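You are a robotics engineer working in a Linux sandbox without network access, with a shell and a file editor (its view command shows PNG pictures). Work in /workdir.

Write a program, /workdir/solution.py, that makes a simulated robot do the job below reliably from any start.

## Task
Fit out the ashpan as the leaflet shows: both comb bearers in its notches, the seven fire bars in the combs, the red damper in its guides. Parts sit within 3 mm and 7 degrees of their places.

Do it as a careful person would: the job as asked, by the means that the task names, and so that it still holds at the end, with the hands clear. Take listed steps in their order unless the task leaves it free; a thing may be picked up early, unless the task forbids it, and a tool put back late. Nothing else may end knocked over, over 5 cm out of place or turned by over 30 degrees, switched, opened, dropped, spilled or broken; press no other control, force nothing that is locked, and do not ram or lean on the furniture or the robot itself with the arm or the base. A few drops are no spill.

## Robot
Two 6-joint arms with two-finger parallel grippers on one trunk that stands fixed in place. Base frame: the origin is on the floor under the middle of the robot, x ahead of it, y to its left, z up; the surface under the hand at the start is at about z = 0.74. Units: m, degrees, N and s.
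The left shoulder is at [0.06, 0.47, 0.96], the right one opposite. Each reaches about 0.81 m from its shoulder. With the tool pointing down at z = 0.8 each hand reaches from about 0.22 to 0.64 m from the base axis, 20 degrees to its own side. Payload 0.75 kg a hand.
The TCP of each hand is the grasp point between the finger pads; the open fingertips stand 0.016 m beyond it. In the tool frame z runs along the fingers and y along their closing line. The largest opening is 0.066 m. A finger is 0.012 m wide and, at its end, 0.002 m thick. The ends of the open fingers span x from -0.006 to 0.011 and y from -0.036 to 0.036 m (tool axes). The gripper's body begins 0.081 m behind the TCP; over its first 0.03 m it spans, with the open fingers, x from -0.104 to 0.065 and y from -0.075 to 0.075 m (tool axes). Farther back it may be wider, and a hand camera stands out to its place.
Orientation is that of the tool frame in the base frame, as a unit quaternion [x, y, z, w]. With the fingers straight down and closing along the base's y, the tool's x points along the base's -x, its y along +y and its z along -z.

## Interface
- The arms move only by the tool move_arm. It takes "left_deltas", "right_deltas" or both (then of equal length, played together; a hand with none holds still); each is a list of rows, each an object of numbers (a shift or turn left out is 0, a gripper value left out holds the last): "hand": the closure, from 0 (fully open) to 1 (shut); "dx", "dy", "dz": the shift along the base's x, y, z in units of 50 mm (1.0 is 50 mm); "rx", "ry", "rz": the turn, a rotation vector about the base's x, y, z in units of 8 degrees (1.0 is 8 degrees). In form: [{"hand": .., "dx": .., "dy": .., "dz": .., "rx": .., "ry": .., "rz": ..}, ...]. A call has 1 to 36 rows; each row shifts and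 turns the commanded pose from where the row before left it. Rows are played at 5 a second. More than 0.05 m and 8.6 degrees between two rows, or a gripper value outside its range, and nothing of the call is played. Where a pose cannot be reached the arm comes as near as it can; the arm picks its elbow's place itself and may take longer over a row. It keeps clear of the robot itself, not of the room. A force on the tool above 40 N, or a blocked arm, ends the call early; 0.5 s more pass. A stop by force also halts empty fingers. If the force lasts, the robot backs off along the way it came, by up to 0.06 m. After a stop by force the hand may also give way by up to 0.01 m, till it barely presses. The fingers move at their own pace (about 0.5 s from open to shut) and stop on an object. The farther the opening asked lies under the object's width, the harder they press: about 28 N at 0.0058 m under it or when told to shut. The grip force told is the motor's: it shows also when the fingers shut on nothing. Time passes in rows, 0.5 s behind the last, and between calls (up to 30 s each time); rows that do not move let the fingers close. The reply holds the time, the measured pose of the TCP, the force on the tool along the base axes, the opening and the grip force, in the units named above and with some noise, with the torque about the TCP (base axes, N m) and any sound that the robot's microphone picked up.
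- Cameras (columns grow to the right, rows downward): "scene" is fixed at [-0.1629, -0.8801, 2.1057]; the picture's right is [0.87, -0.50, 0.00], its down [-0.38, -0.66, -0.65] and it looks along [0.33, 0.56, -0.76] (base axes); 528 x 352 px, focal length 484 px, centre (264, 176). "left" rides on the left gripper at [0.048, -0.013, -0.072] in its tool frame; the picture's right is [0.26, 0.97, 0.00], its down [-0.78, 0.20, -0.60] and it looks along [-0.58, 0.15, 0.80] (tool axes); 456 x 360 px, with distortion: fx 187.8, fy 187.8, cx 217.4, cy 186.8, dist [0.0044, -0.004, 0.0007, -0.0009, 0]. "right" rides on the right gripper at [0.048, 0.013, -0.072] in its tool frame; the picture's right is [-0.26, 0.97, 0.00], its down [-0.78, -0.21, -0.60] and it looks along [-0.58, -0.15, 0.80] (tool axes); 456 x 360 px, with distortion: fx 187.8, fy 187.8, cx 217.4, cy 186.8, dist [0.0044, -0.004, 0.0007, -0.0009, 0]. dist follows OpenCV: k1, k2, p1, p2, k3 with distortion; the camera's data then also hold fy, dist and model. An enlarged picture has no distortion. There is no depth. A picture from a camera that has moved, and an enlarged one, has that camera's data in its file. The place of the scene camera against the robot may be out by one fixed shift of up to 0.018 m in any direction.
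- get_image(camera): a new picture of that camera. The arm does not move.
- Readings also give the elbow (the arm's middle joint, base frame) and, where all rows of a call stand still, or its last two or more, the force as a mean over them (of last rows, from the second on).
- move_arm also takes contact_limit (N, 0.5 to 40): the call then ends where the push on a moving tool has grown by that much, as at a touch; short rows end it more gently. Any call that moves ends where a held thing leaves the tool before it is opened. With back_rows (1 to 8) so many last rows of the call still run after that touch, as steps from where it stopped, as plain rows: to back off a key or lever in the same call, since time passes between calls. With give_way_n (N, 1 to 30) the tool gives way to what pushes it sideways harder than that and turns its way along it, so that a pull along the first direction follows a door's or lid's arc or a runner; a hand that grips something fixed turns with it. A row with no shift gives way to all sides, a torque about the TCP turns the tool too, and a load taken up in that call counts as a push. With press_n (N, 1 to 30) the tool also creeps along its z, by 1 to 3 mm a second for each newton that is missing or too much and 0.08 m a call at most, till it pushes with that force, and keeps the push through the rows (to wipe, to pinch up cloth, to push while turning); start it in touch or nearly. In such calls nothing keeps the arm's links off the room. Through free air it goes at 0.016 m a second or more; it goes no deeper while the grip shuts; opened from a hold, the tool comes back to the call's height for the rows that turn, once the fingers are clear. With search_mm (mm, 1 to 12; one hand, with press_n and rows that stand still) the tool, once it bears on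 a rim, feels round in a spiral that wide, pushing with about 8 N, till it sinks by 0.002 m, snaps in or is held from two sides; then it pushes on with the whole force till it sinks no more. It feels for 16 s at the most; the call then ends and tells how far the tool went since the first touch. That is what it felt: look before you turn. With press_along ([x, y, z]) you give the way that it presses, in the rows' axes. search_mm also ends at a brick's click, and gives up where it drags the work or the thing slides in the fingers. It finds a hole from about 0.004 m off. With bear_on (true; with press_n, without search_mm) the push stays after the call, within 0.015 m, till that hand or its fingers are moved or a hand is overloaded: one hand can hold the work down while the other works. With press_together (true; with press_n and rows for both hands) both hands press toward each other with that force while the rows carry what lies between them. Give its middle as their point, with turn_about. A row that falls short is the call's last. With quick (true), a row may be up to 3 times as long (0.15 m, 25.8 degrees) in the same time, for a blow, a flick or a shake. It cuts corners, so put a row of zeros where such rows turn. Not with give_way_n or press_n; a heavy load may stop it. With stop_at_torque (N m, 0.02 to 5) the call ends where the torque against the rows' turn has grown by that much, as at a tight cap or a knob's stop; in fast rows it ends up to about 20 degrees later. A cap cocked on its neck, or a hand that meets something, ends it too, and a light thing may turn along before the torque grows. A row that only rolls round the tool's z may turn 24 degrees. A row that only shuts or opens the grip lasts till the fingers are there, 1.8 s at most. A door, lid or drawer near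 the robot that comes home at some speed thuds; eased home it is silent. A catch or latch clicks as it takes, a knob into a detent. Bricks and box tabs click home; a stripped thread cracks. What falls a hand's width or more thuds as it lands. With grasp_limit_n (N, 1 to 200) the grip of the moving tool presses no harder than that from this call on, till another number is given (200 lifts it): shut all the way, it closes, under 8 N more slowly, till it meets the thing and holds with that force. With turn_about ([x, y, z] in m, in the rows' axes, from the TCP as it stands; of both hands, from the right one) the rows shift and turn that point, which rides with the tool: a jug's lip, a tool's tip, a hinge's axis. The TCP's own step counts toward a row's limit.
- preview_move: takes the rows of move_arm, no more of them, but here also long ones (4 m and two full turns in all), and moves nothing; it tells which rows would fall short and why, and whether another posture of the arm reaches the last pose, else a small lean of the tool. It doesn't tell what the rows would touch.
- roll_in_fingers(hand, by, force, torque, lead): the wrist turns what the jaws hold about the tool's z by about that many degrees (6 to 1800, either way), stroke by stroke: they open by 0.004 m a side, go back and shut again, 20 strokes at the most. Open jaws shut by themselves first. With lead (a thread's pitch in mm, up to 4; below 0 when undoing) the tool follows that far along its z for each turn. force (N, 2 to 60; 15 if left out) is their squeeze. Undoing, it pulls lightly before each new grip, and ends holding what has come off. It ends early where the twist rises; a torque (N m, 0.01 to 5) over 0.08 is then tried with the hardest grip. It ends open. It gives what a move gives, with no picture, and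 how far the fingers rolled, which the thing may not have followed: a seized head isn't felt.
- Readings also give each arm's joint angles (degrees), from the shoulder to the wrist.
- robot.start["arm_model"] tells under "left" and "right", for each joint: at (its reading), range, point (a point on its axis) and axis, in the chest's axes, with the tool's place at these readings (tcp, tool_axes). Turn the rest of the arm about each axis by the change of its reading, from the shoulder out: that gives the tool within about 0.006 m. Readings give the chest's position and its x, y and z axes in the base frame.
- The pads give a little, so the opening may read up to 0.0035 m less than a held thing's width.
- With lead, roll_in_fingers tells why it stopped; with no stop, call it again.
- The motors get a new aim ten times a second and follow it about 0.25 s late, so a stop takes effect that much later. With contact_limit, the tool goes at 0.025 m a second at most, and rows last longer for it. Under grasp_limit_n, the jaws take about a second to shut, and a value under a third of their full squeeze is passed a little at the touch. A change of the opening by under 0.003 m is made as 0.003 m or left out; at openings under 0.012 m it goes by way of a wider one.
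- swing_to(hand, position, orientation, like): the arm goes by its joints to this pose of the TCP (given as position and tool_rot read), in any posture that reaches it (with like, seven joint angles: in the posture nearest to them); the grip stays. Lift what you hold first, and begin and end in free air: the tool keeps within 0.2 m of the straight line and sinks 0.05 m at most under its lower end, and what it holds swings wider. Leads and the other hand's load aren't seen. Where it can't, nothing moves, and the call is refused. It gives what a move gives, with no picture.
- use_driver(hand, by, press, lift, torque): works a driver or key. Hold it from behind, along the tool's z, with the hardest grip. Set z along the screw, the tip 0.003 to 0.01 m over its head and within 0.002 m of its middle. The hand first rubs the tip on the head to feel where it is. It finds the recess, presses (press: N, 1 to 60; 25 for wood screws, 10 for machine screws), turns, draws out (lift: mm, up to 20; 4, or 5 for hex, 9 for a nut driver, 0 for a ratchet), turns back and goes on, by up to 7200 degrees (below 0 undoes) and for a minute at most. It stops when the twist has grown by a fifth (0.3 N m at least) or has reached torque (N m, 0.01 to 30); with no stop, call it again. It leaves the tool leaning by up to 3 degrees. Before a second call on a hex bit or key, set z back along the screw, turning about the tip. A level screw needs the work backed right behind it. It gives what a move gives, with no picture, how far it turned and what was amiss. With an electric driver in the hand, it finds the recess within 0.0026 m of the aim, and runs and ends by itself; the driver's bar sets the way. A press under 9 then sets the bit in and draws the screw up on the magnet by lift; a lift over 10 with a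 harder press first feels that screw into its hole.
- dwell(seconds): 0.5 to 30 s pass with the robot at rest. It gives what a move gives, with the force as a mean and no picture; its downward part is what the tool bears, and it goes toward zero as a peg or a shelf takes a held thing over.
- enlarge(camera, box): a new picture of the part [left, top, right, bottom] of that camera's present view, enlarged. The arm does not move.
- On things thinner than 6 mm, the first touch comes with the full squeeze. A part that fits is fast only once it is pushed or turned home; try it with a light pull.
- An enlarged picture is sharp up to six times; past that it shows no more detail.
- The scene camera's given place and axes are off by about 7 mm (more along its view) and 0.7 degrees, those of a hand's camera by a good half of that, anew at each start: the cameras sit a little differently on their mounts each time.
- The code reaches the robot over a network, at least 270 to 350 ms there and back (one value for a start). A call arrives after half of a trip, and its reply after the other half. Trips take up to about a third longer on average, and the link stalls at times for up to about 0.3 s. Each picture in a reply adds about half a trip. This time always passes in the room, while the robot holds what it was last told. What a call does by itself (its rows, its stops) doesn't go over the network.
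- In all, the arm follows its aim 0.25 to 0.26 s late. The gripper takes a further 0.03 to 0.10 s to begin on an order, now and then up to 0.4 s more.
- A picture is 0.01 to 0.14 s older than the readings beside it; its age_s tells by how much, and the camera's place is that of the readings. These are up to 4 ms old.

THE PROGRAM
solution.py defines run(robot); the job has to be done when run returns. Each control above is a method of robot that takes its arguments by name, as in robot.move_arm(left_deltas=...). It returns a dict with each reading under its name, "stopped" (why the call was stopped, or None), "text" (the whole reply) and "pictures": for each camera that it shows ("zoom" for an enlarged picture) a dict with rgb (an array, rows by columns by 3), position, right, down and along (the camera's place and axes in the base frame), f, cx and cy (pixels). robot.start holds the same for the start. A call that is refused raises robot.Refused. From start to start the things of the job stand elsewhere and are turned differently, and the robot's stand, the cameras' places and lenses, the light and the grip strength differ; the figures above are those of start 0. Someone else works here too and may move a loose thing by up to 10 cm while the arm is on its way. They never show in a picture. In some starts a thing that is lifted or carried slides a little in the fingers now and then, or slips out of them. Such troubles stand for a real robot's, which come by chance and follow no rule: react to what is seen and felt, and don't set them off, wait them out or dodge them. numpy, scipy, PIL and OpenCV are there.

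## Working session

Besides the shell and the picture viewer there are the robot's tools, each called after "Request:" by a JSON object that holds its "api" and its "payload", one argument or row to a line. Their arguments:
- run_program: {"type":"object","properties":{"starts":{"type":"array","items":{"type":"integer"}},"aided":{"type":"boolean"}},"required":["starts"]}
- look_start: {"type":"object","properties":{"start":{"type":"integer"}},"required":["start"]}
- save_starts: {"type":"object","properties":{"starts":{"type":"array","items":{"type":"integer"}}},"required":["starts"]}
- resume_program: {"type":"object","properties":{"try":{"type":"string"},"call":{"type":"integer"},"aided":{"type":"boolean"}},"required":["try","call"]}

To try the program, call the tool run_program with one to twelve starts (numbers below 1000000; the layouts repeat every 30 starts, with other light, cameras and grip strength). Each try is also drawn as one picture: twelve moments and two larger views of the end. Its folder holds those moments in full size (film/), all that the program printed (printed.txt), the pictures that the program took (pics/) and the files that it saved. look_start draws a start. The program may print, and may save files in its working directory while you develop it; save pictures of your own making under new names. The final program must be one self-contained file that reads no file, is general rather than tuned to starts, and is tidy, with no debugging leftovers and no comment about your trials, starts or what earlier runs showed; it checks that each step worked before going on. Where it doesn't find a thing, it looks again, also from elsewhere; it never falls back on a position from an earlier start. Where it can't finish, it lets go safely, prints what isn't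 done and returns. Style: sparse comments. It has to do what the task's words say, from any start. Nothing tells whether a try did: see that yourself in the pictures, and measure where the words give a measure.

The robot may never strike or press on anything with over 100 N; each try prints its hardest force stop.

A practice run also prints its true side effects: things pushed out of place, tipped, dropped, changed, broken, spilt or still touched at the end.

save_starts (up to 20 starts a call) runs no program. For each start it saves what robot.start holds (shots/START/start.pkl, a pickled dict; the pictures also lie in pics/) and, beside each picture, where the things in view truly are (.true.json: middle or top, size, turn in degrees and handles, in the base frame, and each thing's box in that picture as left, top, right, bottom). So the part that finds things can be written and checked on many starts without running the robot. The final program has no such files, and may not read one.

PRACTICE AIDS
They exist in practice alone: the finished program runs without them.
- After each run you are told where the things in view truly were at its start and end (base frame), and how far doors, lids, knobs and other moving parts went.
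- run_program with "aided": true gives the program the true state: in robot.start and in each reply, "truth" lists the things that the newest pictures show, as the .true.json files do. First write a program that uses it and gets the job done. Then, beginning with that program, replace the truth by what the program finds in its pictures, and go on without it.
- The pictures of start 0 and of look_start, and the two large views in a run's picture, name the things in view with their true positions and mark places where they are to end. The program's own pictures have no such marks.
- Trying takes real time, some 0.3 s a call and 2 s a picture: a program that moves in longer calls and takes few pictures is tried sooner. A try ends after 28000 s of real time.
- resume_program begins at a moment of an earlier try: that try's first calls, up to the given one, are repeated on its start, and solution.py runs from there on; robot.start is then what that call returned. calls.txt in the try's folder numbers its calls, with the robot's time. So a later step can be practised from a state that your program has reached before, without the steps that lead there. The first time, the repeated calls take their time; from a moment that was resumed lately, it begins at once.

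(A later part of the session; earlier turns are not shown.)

Request:
{"api": "run_program", "payload": {
  "starts": [4]
}}

```text
start 4: the program ran to its end; ended at 44 s after 34 calls; force stops 0; side effects: none; picture: runs/006_start4/film.png
truly, at the start (base frame, m): ashpan middle [0.451, -0.061, 0.765], turned 5.0 degrees; comb bearer middle [0.445, -0.257, 0.775], turned 0.0 degrees; comb bearer middle [0.445, -0.29, 0.775], turned 0.0 degrees; fire bar middle [0.445, 0.213, 0.764], turned 0.0 degrees; fire bar middle [0.445, 0.18, 0.764], turned 0.0 degrees; fire bar middle [0.445, 0.147, 0.764], turned 0.0 degrees; fire bar middle [0.369, 0.304, 0.754], turned 33.0 degrees; fire bar middle [0.445, 0.081, 0.764], turned 0.0 degrees; fire bar middle [0.445, -0.191, 0.764], turned 0.0 degrees; fire bar middle [0.445, -0.224, 0.764], turned 0.0 degrees; damper slide middle [0.445, -0.323, 0.782], turned 0.0 degrees
truly, at the end (base frame, m): ashpan middle [0.451, -0.061, 0.765], turned 5.0 degrees; comb bearer middle [0.445, -0.257, 0.775], turned 0.0 degrees; comb bearer middle [0.445, -0.29, 0.775], turned 0.0 degrees; fire bar middle [0.445, 0.213, 0.764], turned 0.0 degrees; fire bar middle [0.445, 0.18, 0.764], turned 0.0 degrees; fire bar middle [0.445, 0.147, 0.764], turned 0.0 degrees; fire bar middle [0.369, 0.304, 0.754], turned 33.0 degrees; fire bar middle [0.445, 0.081, 0.764], turned 0.0 degrees; fire bar middle [0.445, -0.191, 0.764], turned 0.0 degrees; fire bar middle [0.445, -0.224, 0.764], turned 0.0 degrees; damper slide middle [0.445, -0.323, 0.782], turned 0.0 degrees; firegrate leaflet middle [0.737, -0.086, 0.873], turned -69.0 degrees
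61 None []
0.7s 20.1 [0.3107, -0.1718, 0.951] [-178.74   -1.15 -179.78] [0.4, 1.0, -0.6] 0.0661 None []
0.7s 21.2 [0.3103, -0.1722, 0.9512] [-178.63   -1.26 -179.79] [1.0, 1.6, -1.7] 0.0661 None []
0.6s 22.3 [0.3098, -0.1729, 0.9512] [-178.51   -1.38 -179.9 ] [1.1, 0.3, -1.8] 0.0661 None []
1.3s 23.4 [0.3098, -0.1728, 0.9513] [-178.51   -1.38 -179.79] [2.3, 0.7, -0.7] 0.0661 None []
0.6s 24.4 [0.3107, -0.1717, 0.9515] [-178.74   -1.15 -179.78] [2.1, 1.7, -0.3] 0.0661 None []
0.6s 25.6 [0.3106, -0.1718, 0.9515] [-178.74   -1.15 -179.78] [1.5, 2.1, 0.4] 0.0661 None []
0.7s 26.7 [0.3109, -0.1713, 0.9515] [-178.86   -1.03 -179.78] [2.1, 2.3, 0.7] 0.0661 None []
0.6s 27.8 [0.3112, -0.1709, 0.9513] [-178.97   -0.92 -179.78] [2.7, 2.3, 0.2] 0.0661 None []
4.9s 36.0 [0.3952, -0.1704, 0.95] [-179.09   -1.15 -179.67] [-2.3, -1.6, -1.1] 0.0661 None []
1.1754848957061768 taken
0.7807331085205078 0.98 times; it has an f, cx and cy of its own (360, 456, 3)
0.8092918395996094 1.99 times; it has an f, cx and cy of its own (360, 456, 3)
0.8996841907501221 time: 39.2
left_position: [0.2755, 0.0875, 1.0564]
left_tool_rot: [0.002, 1.0, 0.01, -0.007]
left_contact_force: [-0.3, 0.5, 0.2]
left_mean force: [-0.36, 0.21, -0.01]
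left_torque: [-0.02, -0.04, 0.0]
left_finger_gap: 0.0661
left_grasp_force: 0.0
left_joint angles: [60.6, 17.2, 0.0, 67.7, 0.1, 96.6, 60.3]
left_elbow: [0.1309, 0.3431, 1.2292]
right_position: [0.3961, -0.1703, 0.9504]
right_tool_rot: [-0.002, 1.0, -0.008, -0.01]
right_contact_force: [-2.0, -1.7, -0.9]
right_mean force: [-2.72, -1.97, -0.41]
right_torque: [0.02, -0.02, -0.06]
right_finger_gap: 0.0661
right_grasp_force: 0.2
right_joint angles: [41.7, 21.0, 0.0, 82.2, 0.1, 78.2, 41.4]
right_elbow: [0.1818, -0.3611, 1.219]
chest position: [-0.0001, 0.0, 0.9601]
chest axes: [[1.0, 0.0, 0.0], [0.0, 1.0, 0.0], [0.0, 0.0, 1.0]]
0.36174678802490234 {'stopped': None, 'text': 'right hand would fall short: row 1 (row 1: the arm is stretched; short by 0.104 m and 0.0 degrees; no clear posture reaches the last pose from here)', 'right hand would fall short': 'row 1 (row 1: the arm is stretched; short by 0.104 m and 0.0 degrees; no clear posture reaches the last pose from here)', 'pictures': {}}
1.1s 41.3 [0.3964, -0.1702, 0.9505] [-179.09   -1.15 -179.78] [-2.4, -3.1, -0.8] 0.0 None []
1.2s 42.5 [0.3966, -0.1702, 0.9506] [-179.09   -1.03 -179.78] [-2.4, -1.5, 0.0] 0.0331 None []
1.1s 43.9 [0.3966, -0.17, 0.9504] [-179.2    -1.03 -179.78] [-2.3, -2.0, 0.5] 0.0201 None []
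```

```bash
cd /workdir; cat $(ls -d runs/* | tail -1)/printed.txt;  ls $(ls -d runs/* | tail -1)/pics | wc -l
```

```text
[0.3107, -0.1695, 1.0511]
0.7s 0.9 [0.3102, -0.1698, 1.0512] [-178.97   -1.03 -179.78] [-0.6, -0.4, -0.6] 0.0661 None []
time: 0.9
left_position: [0.2754, 0.0876, 1.0564]
left_tool_rot: [0.002, 1.0, 0.01, -0.006]
left_contact_force: [-0.3, 1.0, -0.3]
left_mean force: [-0.27, 1.1, -0.14]
left_torque: [-0.05, -0.02, 0.03]
left_finger_gap: 0.0661
left_grasp_force: 0.1
left_joint angles: [60.6, 17.1, 0.0, 67.8, 0.1, 96.6, 60.3]
left_elbow: [0.131, 0.344, 1.2289]
right_position: [0.3102, -0.1698, 1.0512]
right_tool_rot: [-0.002, 1.0, -0.009, -0.009]
right_contact_force: [-0.6, -0.4, -0.6]
right_mean force: [-0.84, -0.58, -0.6]
right_torque: [-0.01, -0.07, -0.04]
right_finger_gap: 0.0661
right_grasp_force: 0.0
right_joint angles: [50.1, 7.0, 0.0, 82.9, 0.2, 91.5, 49.8]
right_elbow: [0.121, -0.3969, 1.2511]
right joints allow a turn about the tool's z of: [120.0, -220.0]
chest position: [-0.0001, 0.0, 0.9601]
chest axes: [[1.0, 0.0, 0.0], [0.0, 1.0, 0.0], [0.0, 0.0, 1.0]]
0.9s 2.3 [0.3098, -0.1695, 0.9562] [-179.66   -0.46 -179.66] [0.0, 0.4, 0.6] 0.0661 None []
0.8s 3.4 [0.3099, -0.1695, 0.9546] [-179.66   -0.46 -179.66] [0.8, 0.8, 1.3] 0.0661 None []
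0.7s 4.5 [0.3097, -0.1694, 0.9539] [-179.66   -0.57 -179.66] [0.3, -0.2, 1.1] 0.0661 None []
0.7s 5.6 [0.3098, -0.1697, 0.9529] [-179.43   -0.69 -179.66] [-2.3, -0.9, 0.6] 0.0661 None []
1.2s 6.7 [0.3089, -0.1703, 0.9517] [-179.09   -0.92 -179.66] [-1.1, -1.7, -0.2] 0.0661 None []
0.7s 7.8 [0.3098, -0.1706, 0.9511] [-178.97   -1.03 -179.78] [-1.4, -2.3, -1.0] 0.0661 None []
0.7s 8.9 [0.3105, -0.1709, 0.9513] [-179.09   -1.03 -179.78] [-0.7, -1.8, -0.8] 0.0661 None []
0.7s 10.1 [0.312, -0.1707, 0.951] [-178.97   -1.03 -179.78] [-2.4, -2.4, -0.2] 0.0661 None []
0.7s 11.2 [0.3122, -0.1707, 0.9511] [-179.09   -0.92 -179.78] [-1.1, -0.8, -0.5] 0.0661 None []
1.0s 12.3 [0.3123, -0.1707, 0.9511] [-179.09   -0.92 -179.78] [-1.2, -0.5, -0.6] 0.0661 None []
0.6s 13.5 [0.3124, -0.1707, 0.9511] [-179.09   -0.92 -179.78] [1.2, 0.1, 0.0] 0.0661 None []
0.6s 14.6 [0.3123, -0.1707, 0.9511] [-179.09   -0.92 -179.78] [1.7, 0.5, 0.2] 0.0661 None []
0.6s 15.7 [0.3122, -0.1708, 0.951] [-179.09   -0.92 -179.78] [1.2, 1.6, -0.4] 0.0661 None []
0.6s 16.8 [0.3121, -0.1709, 0.9509] [-179.09   -0.92 -179.78] [2.5, 3.0, 1.1] 0.0661 None []
1.0s 17.8 [0.3119, -0.171, 0.9509] [-178.97   -1.03 -179.78] [2.9, 1.2, -0.1] 0.0661 None []
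0.7s 19.0 [0.3114, -0.1711, 0.9509] [-178.86   -1.15 -179.78] [1.2, 1.7, -0.9] 0.0661 None []
0.7s 20.1 [0.3107, -0.1718, 0.951] [-178.74   -1.15 -179.78] [0.4, 1.0, -0.6] 0.0661 None []
0.7s 21.2 [0.3103, -0.1722, 0.9512] [-178.63   -1.26 -179.79] [1.0, 1.6, -1.7] 0.0661 None []
0.6s 22.3 [0.3098, -0.1729, 0.9512] [-178.51   -1.38 -179.9 ] [1.1, 0.3, -1.8] 0.0661 None []
1.3s 23.4 [0.3098, -0.1728, 0.9513] [-178.51   -1.38 -179.79] [2.3, 0.7, -0.7] 0.0661 None []
0.6s 24.4 [0.3107, -0.1717, 0.9515] [-178.74   -1.15 -179.78] [2.1, 1.7, -0.3] 0.0661 None []
0.6s 25.6 [0.3106, -0.1718, 0.9515] [-178.74   -1.15 -179.78] [1.5, 2.1, 0.4] 0.0661 None []
0.7s 26.7 [0.3109, -0.1713, 0.9515] [-178.86   -1.03 -179.78] [2.1, 2.3, 0.7] 0.0661 None []
0.6s 27.8 [0.3112, -0.1709, 0.9513] [-178.97   -0.92 -179.78] [2.7, 2.3, 0.2] 0.0661 None []
4.9s 36.0 [0.3952, -0.1704, 0.95] [-179.09   -1.15 -179.67] [-2.3, -1.6, -1.1] 0.0661 None []
1.1754848957061768 taken
0.7807331085205078 0.98 times; it has an f, cx and cy of its own (360, 456, 3)
0.8092918395996094 1.99 times; it has an f, cx and cy of its own (360, 456, 3)
0.8996841907501221 time: 39.2
left_position: [0.2755, 0.0875, 1.0564]
left_tool_rot: [0.002, 1.0, 0.01, -0.007]
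left_contact_force: [-0.3, 0.5, 0.2]
left_mean force: [-0.36, 0.21, -0.01]
left_torque: [-0.02, -0.04, 0.0]
left_finger_gap: 0.0661
left_grasp_force: 0.0
left_joint angles: [60.6, 17.2, 0.0, 67.7, 0.1, 96.6, 60.3]
left_elbow: [0.1309, 0.3431, 1.2292]
right_position: [0.3961, -0.1703, 0.9504]
right_tool_rot: [-0.002, 1.0, -0.008, -0.01]
right_contact_force: [-2.0, -1.7, -0.9]
right_mean force: [-2.72, -1.97, -0.41]
right_torque: [0.02, -0.02, -0.06]
right_finger_gap: 0.0661
right_grasp_force: 0.2
right_joint angles: [41.7, 21.0, 0.0, 82.2, 0.1, 78.2, 41.4]
right_elbow: [0.1818, -0.3611, 1.219]
chest position: [-0.0001, 0.0, 0.9601]
chest axes: [[1.0, 0.0, 0.0], [0.0, 1.0, 0.0], [0.0, 0.0, 1.0]]
0.36174678802490234 {'stopped': None, 'text': 'right hand would fall short: row 1 (row 1: the arm is stretched; short by 0.104 m and 0.0 degrees; no clear posture reaches the last pose from here)', 'right hand would fall short': 'row 1 (row 1: the arm is stretched; short by 0.104 m and 0.0 degrees; no clear posture reaches the last pose from here)', 'pictures': {}}
1.1s 41.3 [0.3964, -0.1702, 0.9505] [-179.09   -1.15 -179.78] [-2.4, -3.1, -0.8] 0.0 None []
1.2s 42.5 [0.3966, -0.1702, 0.9506] [-179.09   -1.03 -179.78] [-2.4, -1.5, 0.0] 0.0331 None []
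1.1s 43.9 [0.3966, -0.17, 0.9504] [-179.2    -1.03 -179.78] [-2.3, -2.0, 0.5] 0.0201 None []
12
```

```bash
cd /workdir; mkdir -p src; cat > src/kin.py <<'E'
import numpy as np
from scipy.spatial.transform import Rotation as Rot

def rotm(v):
    return Rot.from_rotvec(v).as_matrix()

def rotv(R):
    return Rot.from_matrix(R).as_rotvec()

def pose(R=None, p=(0, 0, 0)):
    T = np.eye(4)
    if R is not None:
        T[:3, :3] = R
    T[:3, 3] = p
    return T

def inv(T):
    return pose(T[:3, :3].T, -T[:3, :3].T @ T[:3, 3])

def rz(a):
    return rotm([0, 0, a])

class Chain:
    def __init__(self, model, chest):
        use = [i for i, a in enumerate(model['axis']) if np.linalg.norm(a) > 0.5]
        self.use = use
        self.at = np.radians(model['at'])[use]
        self.lim = np.radians(model['range'])[use]
        self.point = np.array(model['point'])[use] @ chest[:3, :3].T + chest[:3, 3]
        ax = np.array(model['axis'])[use] @ chest[:3, :3].T
        self.axis = ax / np.linalg.norm(ax, axis=1)[:, None]
        self.home = chest @ pose(Rot.from_matrix(np.array(model['tool_axes']).T).as_matrix(), model['tcp'])

    def fk(self, q, jac=False):
        Rs = Rot.from_rotvec(self.axis * (q - self.at)[:, None]).as_matrix()
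        R, p, ax, pt = np.eye(3), np.zeros(3), [], []
        for i in range(6):
            ax.append(R @ self.axis[i])
            pt.append(R @ self.point[i] + p)
            p = p + R @ (self.point[i] - Rs[i] @ self.point[i])
            R = R @ Rs[i]
        T = pose(R, p) @ self.home
        if not jac:
            return T
        ax, pt = np.array(ax), np.array(pt)
        return T, np.vstack([np.cross(ax, T[:3, 3] - pt).T, ax.T])

    def ik(self, T, q):
        q = np.array(q, float)
        for _ in range(60):
            F, J = self.fk(q, True)
            e = np.r_[T[:3, 3] - F[:3, 3], rotv(T[:3, :3] @ F[:3, :3].T)]
            if np.abs(e).max() < 1e-6:
                return q, True
            d = np.linalg.solve(J.T @ J + 1e-6 * np.eye(6), J.T @ e)
            q = np.clip(q + d * min(1, 0.4 / np.abs(d).max()), *self.lim.T)
        return q, False
E
cat > src/base0.py <<'E'
class Arm:
    def __init__(s, robot, side):
        s.robot, s.side = robot, side
        st = robot.start
        s.chain = Chain(st['arm_model'][side], pose(np.array(st['chest axes']).T, st['chest position']))
        s.read(st); s.cmd = s.T.copy(); s.qc = s.chain.ik(s.cmd, s.q)[0]
    def read(s, r):
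        s.r = r
        s.T = pose(Rot.from_quat(r[s.side + '_tool_rot']).as_matrix(), r[s.side + '_position'])
        s.q = np.radians(r[s.side + '_joint angles'])[s.chain.use]
    def rows(s, T, step=0.04, ang=8):
        d = T[:3, 3] - s.cmd[:3, 3]; v = rotv(T[:3, :3] @ s.cmd[:3, :3].T)
        n = max(1, int(np.ceil(max(np.linalg.norm(d) / step, np.degrees(np.linalg.norm(v)) / ang))))
        d = d / n / 0.05; v = np.degrees(v) / n / 8
        s.cmd = T.copy()
        return [dict(dx=d[0], dy=d[1], dz=d[2], rx=v[0], ry=v[1], rz=v[2])] * n
    def play(s, rows, **k):
        for i in range(0, len(rows), 36):
            r = s.robot.move_arm(**{s.side + '_deltas': rows[i:i+36]}, **k); s.read(r)
            if r['stopped']: print('STOP', r['stopped'])
        s.qc, ok = s.chain.ik(s.cmd, s.q)
        LOG.append(dict(kind='move', side=s.side, cmd=s.cmd.copy(), qc=s.qc.copy(), ok=ok, T=s.T.copy(), q=s.q.copy(), r={k:v for k,v in r.items() if k!='pictures'}))
        return r
    def go(s, T, step=0.04, ang=8, wait=1, **k):
        return s.play(s.rows(T, step, ang) + [{}] * wait, **k)
    def pic(s, box=None, tag=''):
        return pic(s.robot, s.side, box, tag, s)
LOG = []
def pic(robot, cam, box=None, tag='', arm=None):
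    if box is None:
        r = robot.get_image(camera=cam); p = r['pictures'][cam]
    else:
        r = robot.enlarge(camera=cam, box=[int(b) for b in box]); p = r['pictures']['zoom']
    LOG.append(dict(kind='pic', cam=cam, pic=p, tag=tag, truth=r.get('truth'), T=None if arm is None else arm.T.copy(), q=None if arm is None else arm.q.copy(), gap=None if arm is None else arm.r[cam+'_finger_gap']))
    return p
def tool(p, yaw, pitch=0, roll=0):
    # yaw: direction in which the camera looks; pitch > 0 leans the fingers that way
    return pose(rz(np.radians(yaw)) @ rotm([np.radians(roll),0,0]) @ rotm([0, -np.radians(pitch), 0]) @ np.diag([-1., 1, -1]), p)
def save():
    import pickle; pickle.dump(LOG, open('log.pkl', 'wb'))
E
cat > src/e2.py <<'E'
def run(robot):
    L, R = Arm(robot, 'left'), Arm(robot, 'right')
    LOG.append(dict(kind='start', start=robot.start))
    def look(a, T, zooms=((114,20,342,200),), tag=''):
        q, ok = a.chain.ik(T, a.q)
        print(a.side, tag, ok, np.degrees(q).round(0))
        if not ok: return
        a.go(T); a.pic(tag=tag)
        for z in zooms: a.pic(z, tag)
    L.go(tool([0.33,0.35,1.0],0))
    two=((20,0,248,180),(200,0,428,180))
    look(R, tool([0.45,-0.12,0.93],0),two)
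    look(R, tool([0.45,-0.10,0.86],45),two)
    look(R, tool([0.45,-0.06,0.85],90),two)
    look(R, tool([0.45,-0.12,0.86],90,15),two)
    look(R, tool([0.45,-0.16,0.87],90,30),two)
    look(R, tool([0.40,-0.10,0.87],0,25),two)
    look(R, tool([0.42,-0.14,0.85],0,0),two)
    look(R, tool([0.42,-0.28,0.86],0,10),two)
    look(R, tool([0.40,-0.28,0.86],0,30),two)
    look(R, tool([0.45,-0.31,0.87],90,20),two)
    look(R, tool([0.45,-0.36,0.82],90,30),two)
    look(R, tool([0.45,-0.28,0.9],0,0),two)
    look(R, tool([0.45,-0.28,0.87],-70,0),two)
    R.go(tool([0.33,-0.35,1.0],0))
    look(L, tool([0.42,0.2,0.93],0),two)
    look(L, tool([0.36,0.32,0.83],-57,20),two)
    look(L, tool([0.34,0.35,0.80],-57,35),two)
    look(L, tool([0.34,0.29,0.83],33,20),two)
    look(L, tool([0.44,0.18,0.85],-90,20),two)
    look(L, tool([0.42,0.12,0.85],0,20),two)
    look(L, tool([0.45,0.0,0.88],-90,20),two)
    look(L, tool([0.45,-0.06,0.86],-90,30),two)
    look(L, tool([0.42,0.0,0.88],0,20),two)
    # friction test
    rng=np.random.default_rng(0)
    L.go(tool([0.42,0.2,0.9],0,15))
    q0=L.qc.copy()
    for i in range(30):
        L.go(L.chain.fk(q0+np.radians(rng.uniform(-1,1,6)*[2,2,2,5,5,5])),wait=2)
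    save()
E
cat src/kin.py src/base0.py src/e2.py > solution.py
```

```text
(no output)
```

Request:
{"api": "run_program", "payload": {
  "starts": [4],
  "aided": true
}}

```text
start 4: the program ran to its end; ended at 133 s after 109 calls; force stops 0; side effects: none; picture: runs/007_start4/film.png
truly, at the start (base frame, m): ashpan middle [0.451, -0.061, 0.765], turned 5.0 degrees; comb bearer middle [0.445, -0.257, 0.775], turned 0.0 degrees; comb bearer middle [0.445, -0.29, 0.775], turned 0.0 degrees; fire bar middle [0.445, 0.213, 0.764], turned 0.0 degrees; fire bar middle [0.445, 0.18, 0.764], turned 0.0 degrees; fire bar middle [0.445, 0.147, 0.764], turned 0.0 degrees; fire bar middle [0.369, 0.304, 0.754], turned 33.0 degrees; fire bar middle [0.445, 0.081, 0.764], turned 0.0 degrees; fire bar middle [0.445, -0.191, 0.764], turned 0.0 degrees; fire bar middle [0.445, -0.224, 0.764], turned 0.0 degrees; damper slide middle [0.445, -0.323, 0.782], turned 0.0 degrees
truly, at the end (base frame, m): ashpan middle [0.451, -0.061, 0.765], turned 5.0 degrees; comb bearer middle [0.445, -0.257, 0.775], turned 0.0 degrees; comb bearer middle [0.445, -0.29, 0.775], turned 0.0 degrees; fire bar middle [0.445, 0.213, 0.764], turned 0.0 degrees; fire bar middle [0.445, 0.18, 0.764], turned 0.0 degrees; fire bar middle [0.445, 0.147, 0.764], turned 0.0 degrees; fire bar middle [0.369, 0.304, 0.754], turned 33.0 degrees; fire bar middle [0.445, 0.081, 0.764], turned 0.0 degrees; fire bar middle [0.445, -0.191, 0.764], turned 0.0 degrees; fire bar middle [0.445, -0.224, 0.764], turned 0.0 degrees; damper slide middle [0.445, -0.323, 0.782], turned 0.0 degrees; firegrate leaflet middle [0.737, -0.086, 0.873], turned -69.0 degrees; scrap tray middle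 [0.625, 0.52, 0.754], turned -90.0 degrees
right  True [42. 36. 60.  0. 83. 42.]
right  True [43. 43. 62. -0. 75. -2.]
right  True [ 46.  51.  49.  -0.  80. -44.]
right  True [ 37.  34.  80.  14.  57. -59.]
right  True [ 28.  27.  95.  36.  49. -83.]
right  True [ 55.  27.  93. -27.  49.  72.]
right  True [42. 34. 81.  0. 65. 42.]
right  True [ 30.  15. 111.  -7.  45.  35.]
right  True [ 38.   8. 129. -44.  26.  76.]
right  True [ 13.  19. 105.  24.  54. -91.]
right  True [   1.   25.  111.   40.   51. -116.]
right  True [26. 20. 94.  0. 66. 26.]
right  True [26. 23. 96.  0. 61. 96.]
left  True [37. 21. 86.  0. 73. 37.]
left  True [ 19.   6. 135.  29.  25. -62.]
left  True [   6.   10.  149.   96.   26. -142.]
left  True [ 44.  11. 128. 149. -41. -79.]
left  False [  28.   20.  108.  175.  -29. -175.]
left  True [  50.   29.   92.  159.  -48. -117.]
left  False [  45.   41.   64.  175.  -52. -175.]
left  False [  47.   47.   60.  175.  -40. -175.]
left  True [  58.   46.   54.  162.  -69. -117.]
```

```bash
cd /workdir; cat > mont.py <<'E'
import sys,pickle,cv2,numpy as np
def montage(ims,cols,path,labels=None):
    h=max(i.shape[0] for i in ims); w=max(i.shape[1] for i in ims)
    rows=(len(ims)+cols-1)//cols
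    M=np.zeros((rows*h,cols*w,3),np.uint8)
    for k,i in enumerate(ims):
        i=np.ascontiguousarray(i[:,:,::-1]).copy()
        if labels is not None: cv2.putText(i,str(labels[k]),(5,18),0,0.55,(0,255,255),2)
        M[k//cols*h:k//cols*h+i.shape[0],k%cols*w:k%cols*w+i.shape[1]]=i
    cv2.imwrite(path,M)
if __name__=='__main__':
    log=pickle.load(open(sys.argv[1],'rb'))
    P=[l for l in log if l['kind']=='pic']
    idx=eval(sys.argv[2]); cols=int(sys.argv[3]); s=float(sys.argv[4]) if len(sys.argv)>4 else 1
    idx=[i for i in idx if i<len(P)]
    montage([cv2.resize(P[i]['pic']['rgb'],None,fx=s,fy=s,interpolation=cv2.INTER_CUBIC) for i in idx],cols,'v/a.png',idx)
E
python3 mont.py runs/007_start4/log.pkl "range(0,60,3)" 4 0.9
```

```text
(no output)
```

View /workdir/v/a.png

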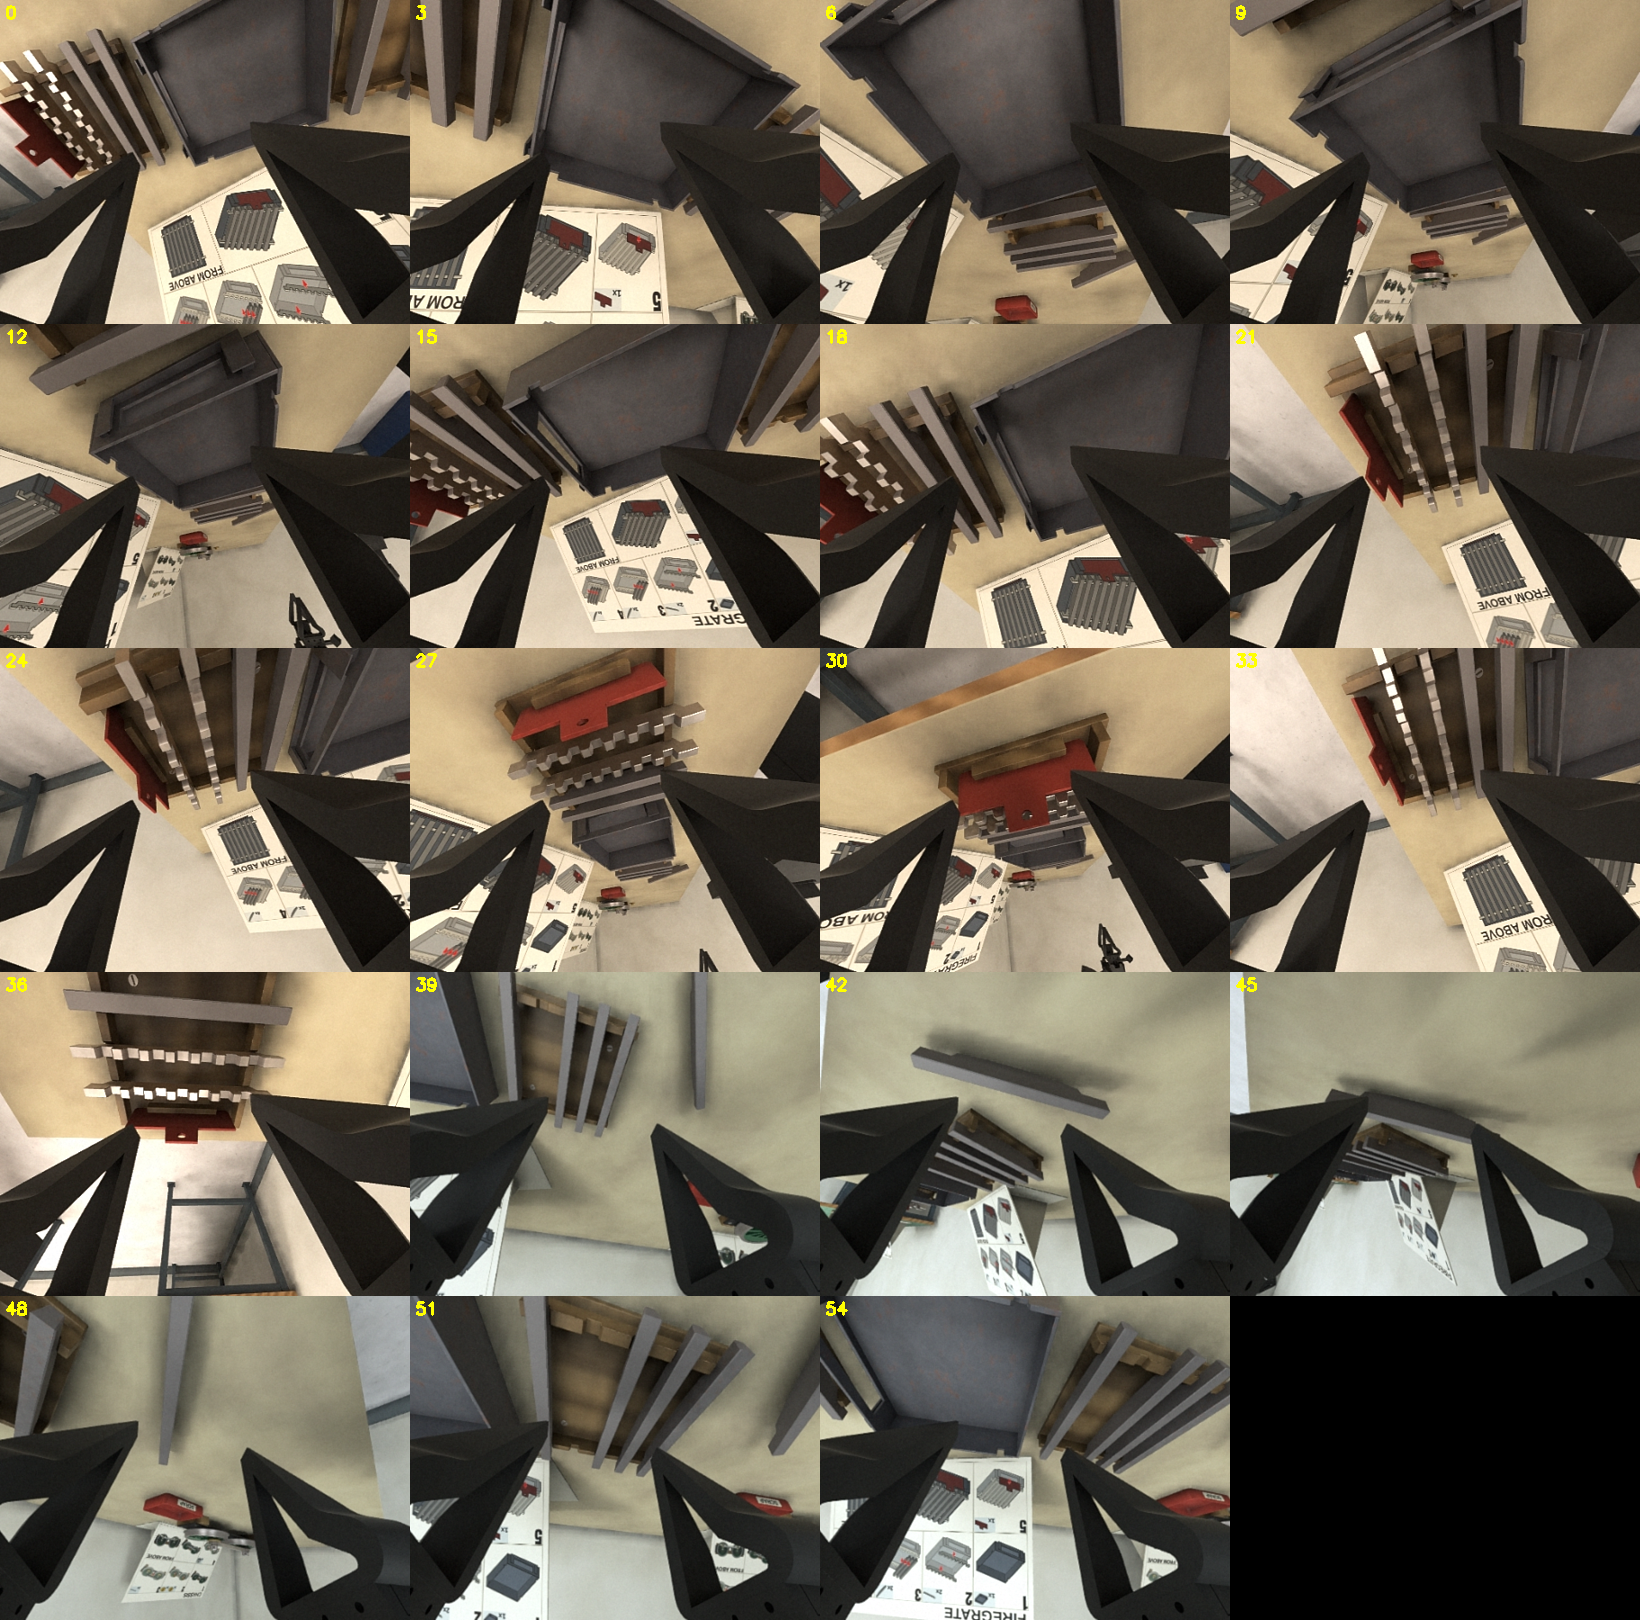

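```bash
cd /workdir; python3 mont.py runs/007_start4/log.pkl "[10,11,13,14,19,4,28,29,43,44,37,38]" 3 1.15; cat > an1.py <<'E'
import pickle,sys,numpy as np
sys.path.insert(0,'src')
from kin import *
np.set_printoptions(precision=2,suppress=True,linewidth=200)
log=pickle.load(open(sys.argv[1],'rb'))
st=log[0]['start']
ch={s:Chain(st['arm_model'][s],pose(np.array(st['chest axes']).T, st['chest position'])) for s in('left','right')}
prev={}
for l in log:
    if l['kind']!='move': continue
    c=ch[l['side']]
    F=c.fk(l['q'])
    qi,ok=c.ik(l['T'],l['q'])
    d=np.degrees(l['qc']-prev.get(l['side'],l['qc'])); prev[l['side']]=l['q']
    print(l['side'][0],'fkerr',(F[:3,3]-l['T'][:3,3])*1e3,'q',np.degrees(l['q']).round(0),'dir',np.sign(d).astype(int),'lag',np.degrees(l['qc']-qi), 'mm',(l['cmd'][:3,3]-l['T'][:3,3])*1e3)
E
python3 an1.py runs/007_start4/log.pkl
```

```text
l fkerr [-0.46  0.19 -0.12] q [ 24. -10. 112.   1.  79.  24.] dir [0 0 0 0 0 0] lag [ 0.05 -0.16  1.04 -0.56 -1.26  0.16] mm [ 0.2  1.7 -4.5]
r fkerr [-0.1  -0.18  0.12] q [42. 36. 63.  0. 82. 42.] dir [0 0 0 0 0 0] lag [-0.23  0.77 -2.38 -0.06  1.2  -0.22] mm [5.5 1.9 5.3]
r fkerr [0.07 0.5  0.41] q [43. 42. 63.  1. 74. -2.] dir [ 1  1 -1 -1 -1 -1] lag [ 0.81  0.64 -0.97 -0.78  0.61  0.17] mm [-2.3  4.6 -1.1]
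r fkerr [-0.46  0.13 -0.3 ] q [ 46.  51.  49.   1.  81. -44.] dir [ 1  1 -1 -1  1 -1] lag [ 0.79 -0.34 -0.22 -1.19 -0.79  0.02] mm [0.4 5.7 4.4]
r fkerr [ 0.18  0.23 -0.05] q [ 37.  36.  79.  15.  59. -59.] dir [-1 -1  1  1 -1 -1] lag [ 0.59 -1.76  1.04 -0.46 -1.83  0.1 ] mm [ 0.6  4.5 10.9]
r fkerr [-0.2   0.62  0.14] q [ 28.  28.  94.  36.  51. -83.] dir [-1 -1  1  1 -1 -1] lag [ 0.49 -1.48  0.98 -0.09 -2.19 -0.33] mm [2.1 2.4 7.7]
r fkerr [-0.26 -0.29 -0.2 ] q [ 55.  26.  95. -28.  48.  72.] dir [ 1 -1 -1 -1 -1  1] lag [ 0.19  0.85 -2.    0.43  1.   -0.38] mm [2.7 6.6 2.5]
r fkerr [-0.58 -0.06 -0.43] q [43. 33. 83.  0. 64. 42.] dir [-1  1 -1  1  1 -1] lag [-0.09  1.09 -2.06 -0.    0.97 -0.09] mm [5.2 3.7 0.5]
r fkerr [0.47 0.1  0.5 ] q [ 30.  15. 112.  -6.  45.  34.] dir [-1 -1  1 -1 -1 -1] lag [ 0.24  0.17 -0.55 -0.82 -0.06  0.65] mm [3.4 1.6 1.6]
r fkerr [-0.32  0.15 -0.36] q [ 38.   7. 129. -43.  26.  74.] dir [ 1 -1  1 -1 -1  1] lag [ 0.72  0.4  -0.38 -1.46  0.15  1.83] mm [0.9 4.3 0.2]
r fkerr [ 0.12 -0.1   0.31] q [ 13.  19. 105.  25.  56. -91.] dir [-1  1 -1  1  1 -1] lag [ 0.15 -0.07 -0.01 -0.72 -2.32  0.25] mm [ 7.8 -1.  -0.4]
r fkerr [0.04 0.11 0.16] q [   1.   25.  110.   39.   54. -115.] dir [-1  1  1  1 -1 -1] lag [ 0.3   0.22  0.83  0.78 -2.41 -0.61] mm [ 1.8  0.5 -5.5]
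r fkerr [ 0.01 -0.01  0.54] q [26. 19. 95.  0. 66. 25.] dir [ 1 -1 -1 -1  1  1] lag [ 0.46  0.82 -1.44 -0.39  0.41  0.62] mm [4.3 4.5 0.7]
r fkerr [-0.07  0.41  0.22] q [26. 22. 96. -1. 62. 96.] dir [ 1  1  1 -1 -1  1] lag [-0.09  0.42  0.09  0.92 -0.32 -0.49] mm [-1.   1.9 -3.6]
r fkerr [-0.09  0.36  0.06] q [ 24. -11. 113.   0.  78.  24.] dir [-1 -1  1  1  1 -1] lag [-0.1   0.01  0.32 -0.46 -0.51  0.  ] mm [ 1.1 -1.8 -1.7]
l fkerr [-0.53  0.18  0.18] q [37. 20. 88.  1. 72. 36.] dir [ 1  1 -1 -1 -1  1] lag [ 0.09  0.9  -1.51 -0.58  0.45  0.38] mm [ 5.2 -2.4  0.5]
l fkerr [-0.29  0.52 -0.07] q [ 19.   6. 135.  31.  28. -64.] dir [-1 -1  1  1 -1 -1] lag [ 0.71 -0.16  0.4  -1.74 -2.32  1.94] mm [ 3.4  0.8 -0.5]
l fkerr [-0.13  0.11  0.17] q [   5.    9.  148.   90.   28. -137.] dir [-1  1  1  1 -1 -1] lag [ 0.93  1.25  0.69  6.02 -1.29 -5.25] mm [-0.8 -0.1 -7. ]
l fkerr [-0.3  -0.05  0.03] q [ 44.   9. 130. 148. -40. -80.] dir [ 1  1 -1  1 -1  1] lag [ 0.18  1.72 -1.61  0.94 -0.66  0.86] mm [ 2.3 -4.9 -4.3]
l fkerr [-0.3   0.04  0.2 ] q [  50.   28.   94.  160.  -46. -119.] dir [ 1  1 -1  1 -1 -1] lag [ 0.71  1.4  -2.2  -0.5  -1.39  1.51] mm [ 1.5 -7.6 -1. ]
l fkerr [-0.28  0.62  0.12] q [  58.   45.   57.  162.  -68. -118.] dir [ 1  1 -1  1 -1  1] lag [ 0.15  1.28 -2.74 -0.12 -1.75  0.74] mm [ 1.8 -3.8  1.8]
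l fkerr [-0.47 -0.18 -0.37] q [  41.   17.  102.  169.  -51. -134.] dir [-1 -1  1  1  1 -1] lag [ 0.23  0.02 -0.92 -0.98 -0.9   1.42] mm [ 2.8 -0.8  4.7]
l fkerr [-0.03  0.09  0.29] q [  41.   16.  100.  164.  -48. -131.] dir [ 1 -1 -1 -1  1  1] lag [ 0.54 -0.39 -0.93 -1.52 -0.31  2.73] mm [ 3.64 -3.79  9.31]
l fkerr [ 0.13 -0.07  0.03] q [  41.   17.  102.  173.  -48. -139.] dir [ 1  1  1  1 -1 -1] lag [ 0.42  1.   -0.74 -1.11 -0.54  1.79] mm [ 1.07 -1.34 -4.  ]
l fkerr [-0.28  0.2   0.28] q [  42.   15.  102.  166.  -47. -134.] dir [ 1 -1 -1 -1 -1  1] lag [ 0.76  0.09 -1.04 -1.75 -1.2   2.7 ] mm [ 1.45 -2.6   5.15]
l fkerr [-0.4   0.09  0.09] q [  40.   15.  101.  165.  -49. -133.] dir [-1  1 -1 -1 -1  1] lag [ 0.12  1.31 -2.03 -1.25 -1.45  2.2 ] mm [ 6.48 -1.41  0.52]
l fkerr [ 0.03 -0.01  0.72] q [  41.   15.  104.  173.  -49. -133.] dir [ 1  1  1  1 -1  1] lag [ 0.46  1.14 -1.08 -0.84 -0.89  1.94] mm [ 1.03 -2.34 -3.47]
l fkerr [-0.31  0.26 -0.59] q [  41.   15.  101.  171.  -51. -136.] dir [ 1  1 -1 -1 -1 -1] lag [ 0.66  1.17 -1.52 -1.36 -0.71  1.71] mm [ 3.39 -4.78 -0.86]
l fkerr [-0.6   0.11  0.28] q [  41.   17.  103.  168.  -50. -136.] dir [-1  1  1 -1 -1  1] lag [ 0.49  1.35 -0.81 -1.41 -0.8   2.42] mm [ 1.03 -0.45 -5.85]
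l fkerr [-0.47  0.61 -0.58] q [  41.   16.  101.  173.  -54. -134.] dir [ 1 -1 -1  1 -1  1] lag [ 0.84 -0.03 -1.22 -1.11 -0.53  2.7 ] mm [ 2.28 -6.24  6.71]
l fkerr [-0.44  0.06  0.08] q [  39.   17.  102.  167.  -48. -139.] dir [-1  1  1 -1  1 -1] lag [ 0.49  0.97 -0.54 -1.94 -0.56  2.78] mm [ 1.61  0.39 -4.17]
l fkerr [0.08 0.11 0.22] q [  40.   15.  102.  172.  -54. -139.] dir [ 1 -1 -1  1 -1  1] lag [ 0.72  0.09 -1.6  -1.47 -0.97  2.3 ] mm [ 4.14 -4.93  7.75]
l fkerr [-0.31  0.04  0.09] q [  40.   15.  100.  170.  -53. -133.] dir [ 1  1 -1 -1 -1  1] lag [ 0.5   0.3  -1.44 -1.03 -0.77  2.22] mm [ 3.82 -4.33  5.55]
l fkerr [-0.56  0.13 -0.19] q [  40.   17.  101.  165.  -50. -130.] dir [-1  1 -1 -1  1  1] lag [ 0.32  1.25 -0.96 -1.25 -1.    2.33] mm [ 1.92  0.11 -4.66]
l fkerr [-0.14 -0.19 -0.18] q [  40.   18.  101.  168.  -50. -129.] dir [ 1  1 -1  1 -1  1] lag [ 0.56  1.07 -0.71 -0.62 -0.77  2.13] mm [-1.   -2.36 -4.78]
l fkerr [-0.42 -0.37  0.45] q [  42.   16.  103.  169.  -51. -131.] dir [ 1 -1  1  1 -1  1] lag [ 0.65  0.08 -1.04 -1.01 -0.98  1.99] mm [ 1.2  -3.63  4.77]
l fkerr [-0.5  -0.13 -0.29] q [  41.   16.  103.  173.  -55. -132.] dir [-1  1 -1  1 -1  1] lag [ 0.22  1.19 -1.35 -0.84 -1.19  1.69] mm [ 2.71 -0.95 -2.36]
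l fkerr [0.01 0.38 0.19] q [  42.   18.  101.  172.  -46. -130.] dir [ 1  1 -1 -1  1  1] lag [ 0.56  0.99 -2.01 -1.19 -1.22  2.28] mm [ 4.17 -5.47  2.32]
l fkerr [-0.5   0.16 -0.53] q [  39.   18.  103.  172.  -52. -137.] dir [-1  1  1 -1 -1 -1] lag [ 0.53  1.02 -0.74 -1.46 -0.73  2.41] mm [ 0.89 -0.52 -3.89]
l fkerr [-0.3   0.2   0.34] q [  42.   18.  102.  169.  -52. -130.] dir [ 1  1 -1 -1 -1  1] lag [ 0.52  0.81 -1.84 -0.97 -0.92  2.12] mm [ 4.68 -5.6   3.21]
l fkerr [-0.34  0.42 -0.05] q [  39.   18.  102.  164.  -49. -139.] dir [-1  1 -1 -1  1 -1] lag [ 0.36  0.1  -0.75 -1.6  -0.7   2.28] mm [ 3.21 -0.46  3.86]
l fkerr [-0.04  0.44  0.39] q [  42.   17.  102.  165.  -49. -139.] dir [ 1 -1  1 -1  1  1] lag [ 0.71 -0.13 -0.19 -1.94 -0.02  2.94] mm [ 1.31 -2.07  3.26]
l fkerr [-0.03 -0.05 -0.12] q [  40.   16.  103.  169.  -54. -137.] dir [-1 -1 -1  1 -1  1] lag [ 0.39  0.05 -0.61 -1.14 -0.74  2.59] mm [ 1.55 -0.59  2.98]
l fkerr [0.2  0.17 0.49] q [  42.   16.  100.  167.  -51. -134.] dir [ 1 -1 -1 -1  1  1] lag [ 0.7  -0.36 -0.86 -1.63 -0.34  2.91] mm [ 2.76 -4.12  8.38]
l fkerr [-0.34  0.47  0.15] q [  42.   16.  100.  168.  -48. -134.] dir [ 1  1 -1 -1  1  1] lag [ 0.42  0.97 -0.44 -1.4  -0.7   2.9 ] mm [ 0.25  0.5  -5.28]
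l fkerr [-0.22 -0.13  0.2 ] q [  42.   16.  101.  170.  -48. -138.] dir [ 1  1  1  1 -1 -1] lag [ 0.86  0.29 -0.53 -1.87 -0.67  2.84] mm [-0.28 -2.19  0.83]
l fkerr [-0.55  0.43 -0.54] q [  41.   17.  100.  172.  -52. -131.] dir [-1  1 -1  1 -1  1] lag [ 0.19  1.04 -1.4  -0.7  -0.79  2.07] mm [ 3.81 -2.35 -1.01]
l fkerr [-0.2   0.31  0.05] q [  39.   16.  100.  170.  -53. -132.] dir [-1 -1 -1 -1 -1  1] lag [ 0.44 -0.06 -1.23 -1.46 -1.15  1.69] mm [ 3.44 -1.47  7.05]
l fkerr [-0.13 -0.02  0.47] q [  42.   15.  103.  165.  -52. -135.] dir [ 1 -1  1 -1 -1 -1] lag [ 0.92  0.11 -0.81 -1.71 -1.13  2.35] mm [ 0.27 -2.72  4.01]
l fkerr [-0.42  0.46 -0.69] q [  41.   17.  103.  166.  -53. -131.] dir [-1  1 -1  1 -1  1] lag [ 0.35  1.46 -1.11 -0.79 -1.08  2.37] mm [ 1.11 -0.95 -5.44]
l fkerr [-0.01  0.3   0.02] q [  42.   17.  101.  174.  -53. -137.] dir [ 1 -1 -1  1 -1 -1] lag [ 0.69 -0.18 -1.05 -1.09 -0.46  1.96] mm [ 2.33 -5.08  6.97]
l fkerr [-0.38  0.07 -0.17] q [  42.   17.  102.  173.  -48. -132.] dir [ 1  1  1 -1  1  1] lag [ 0.51  0.86 -0.3  -1.14 -0.26  2.09] mm [-0.57 -0.9  -5.15]
```

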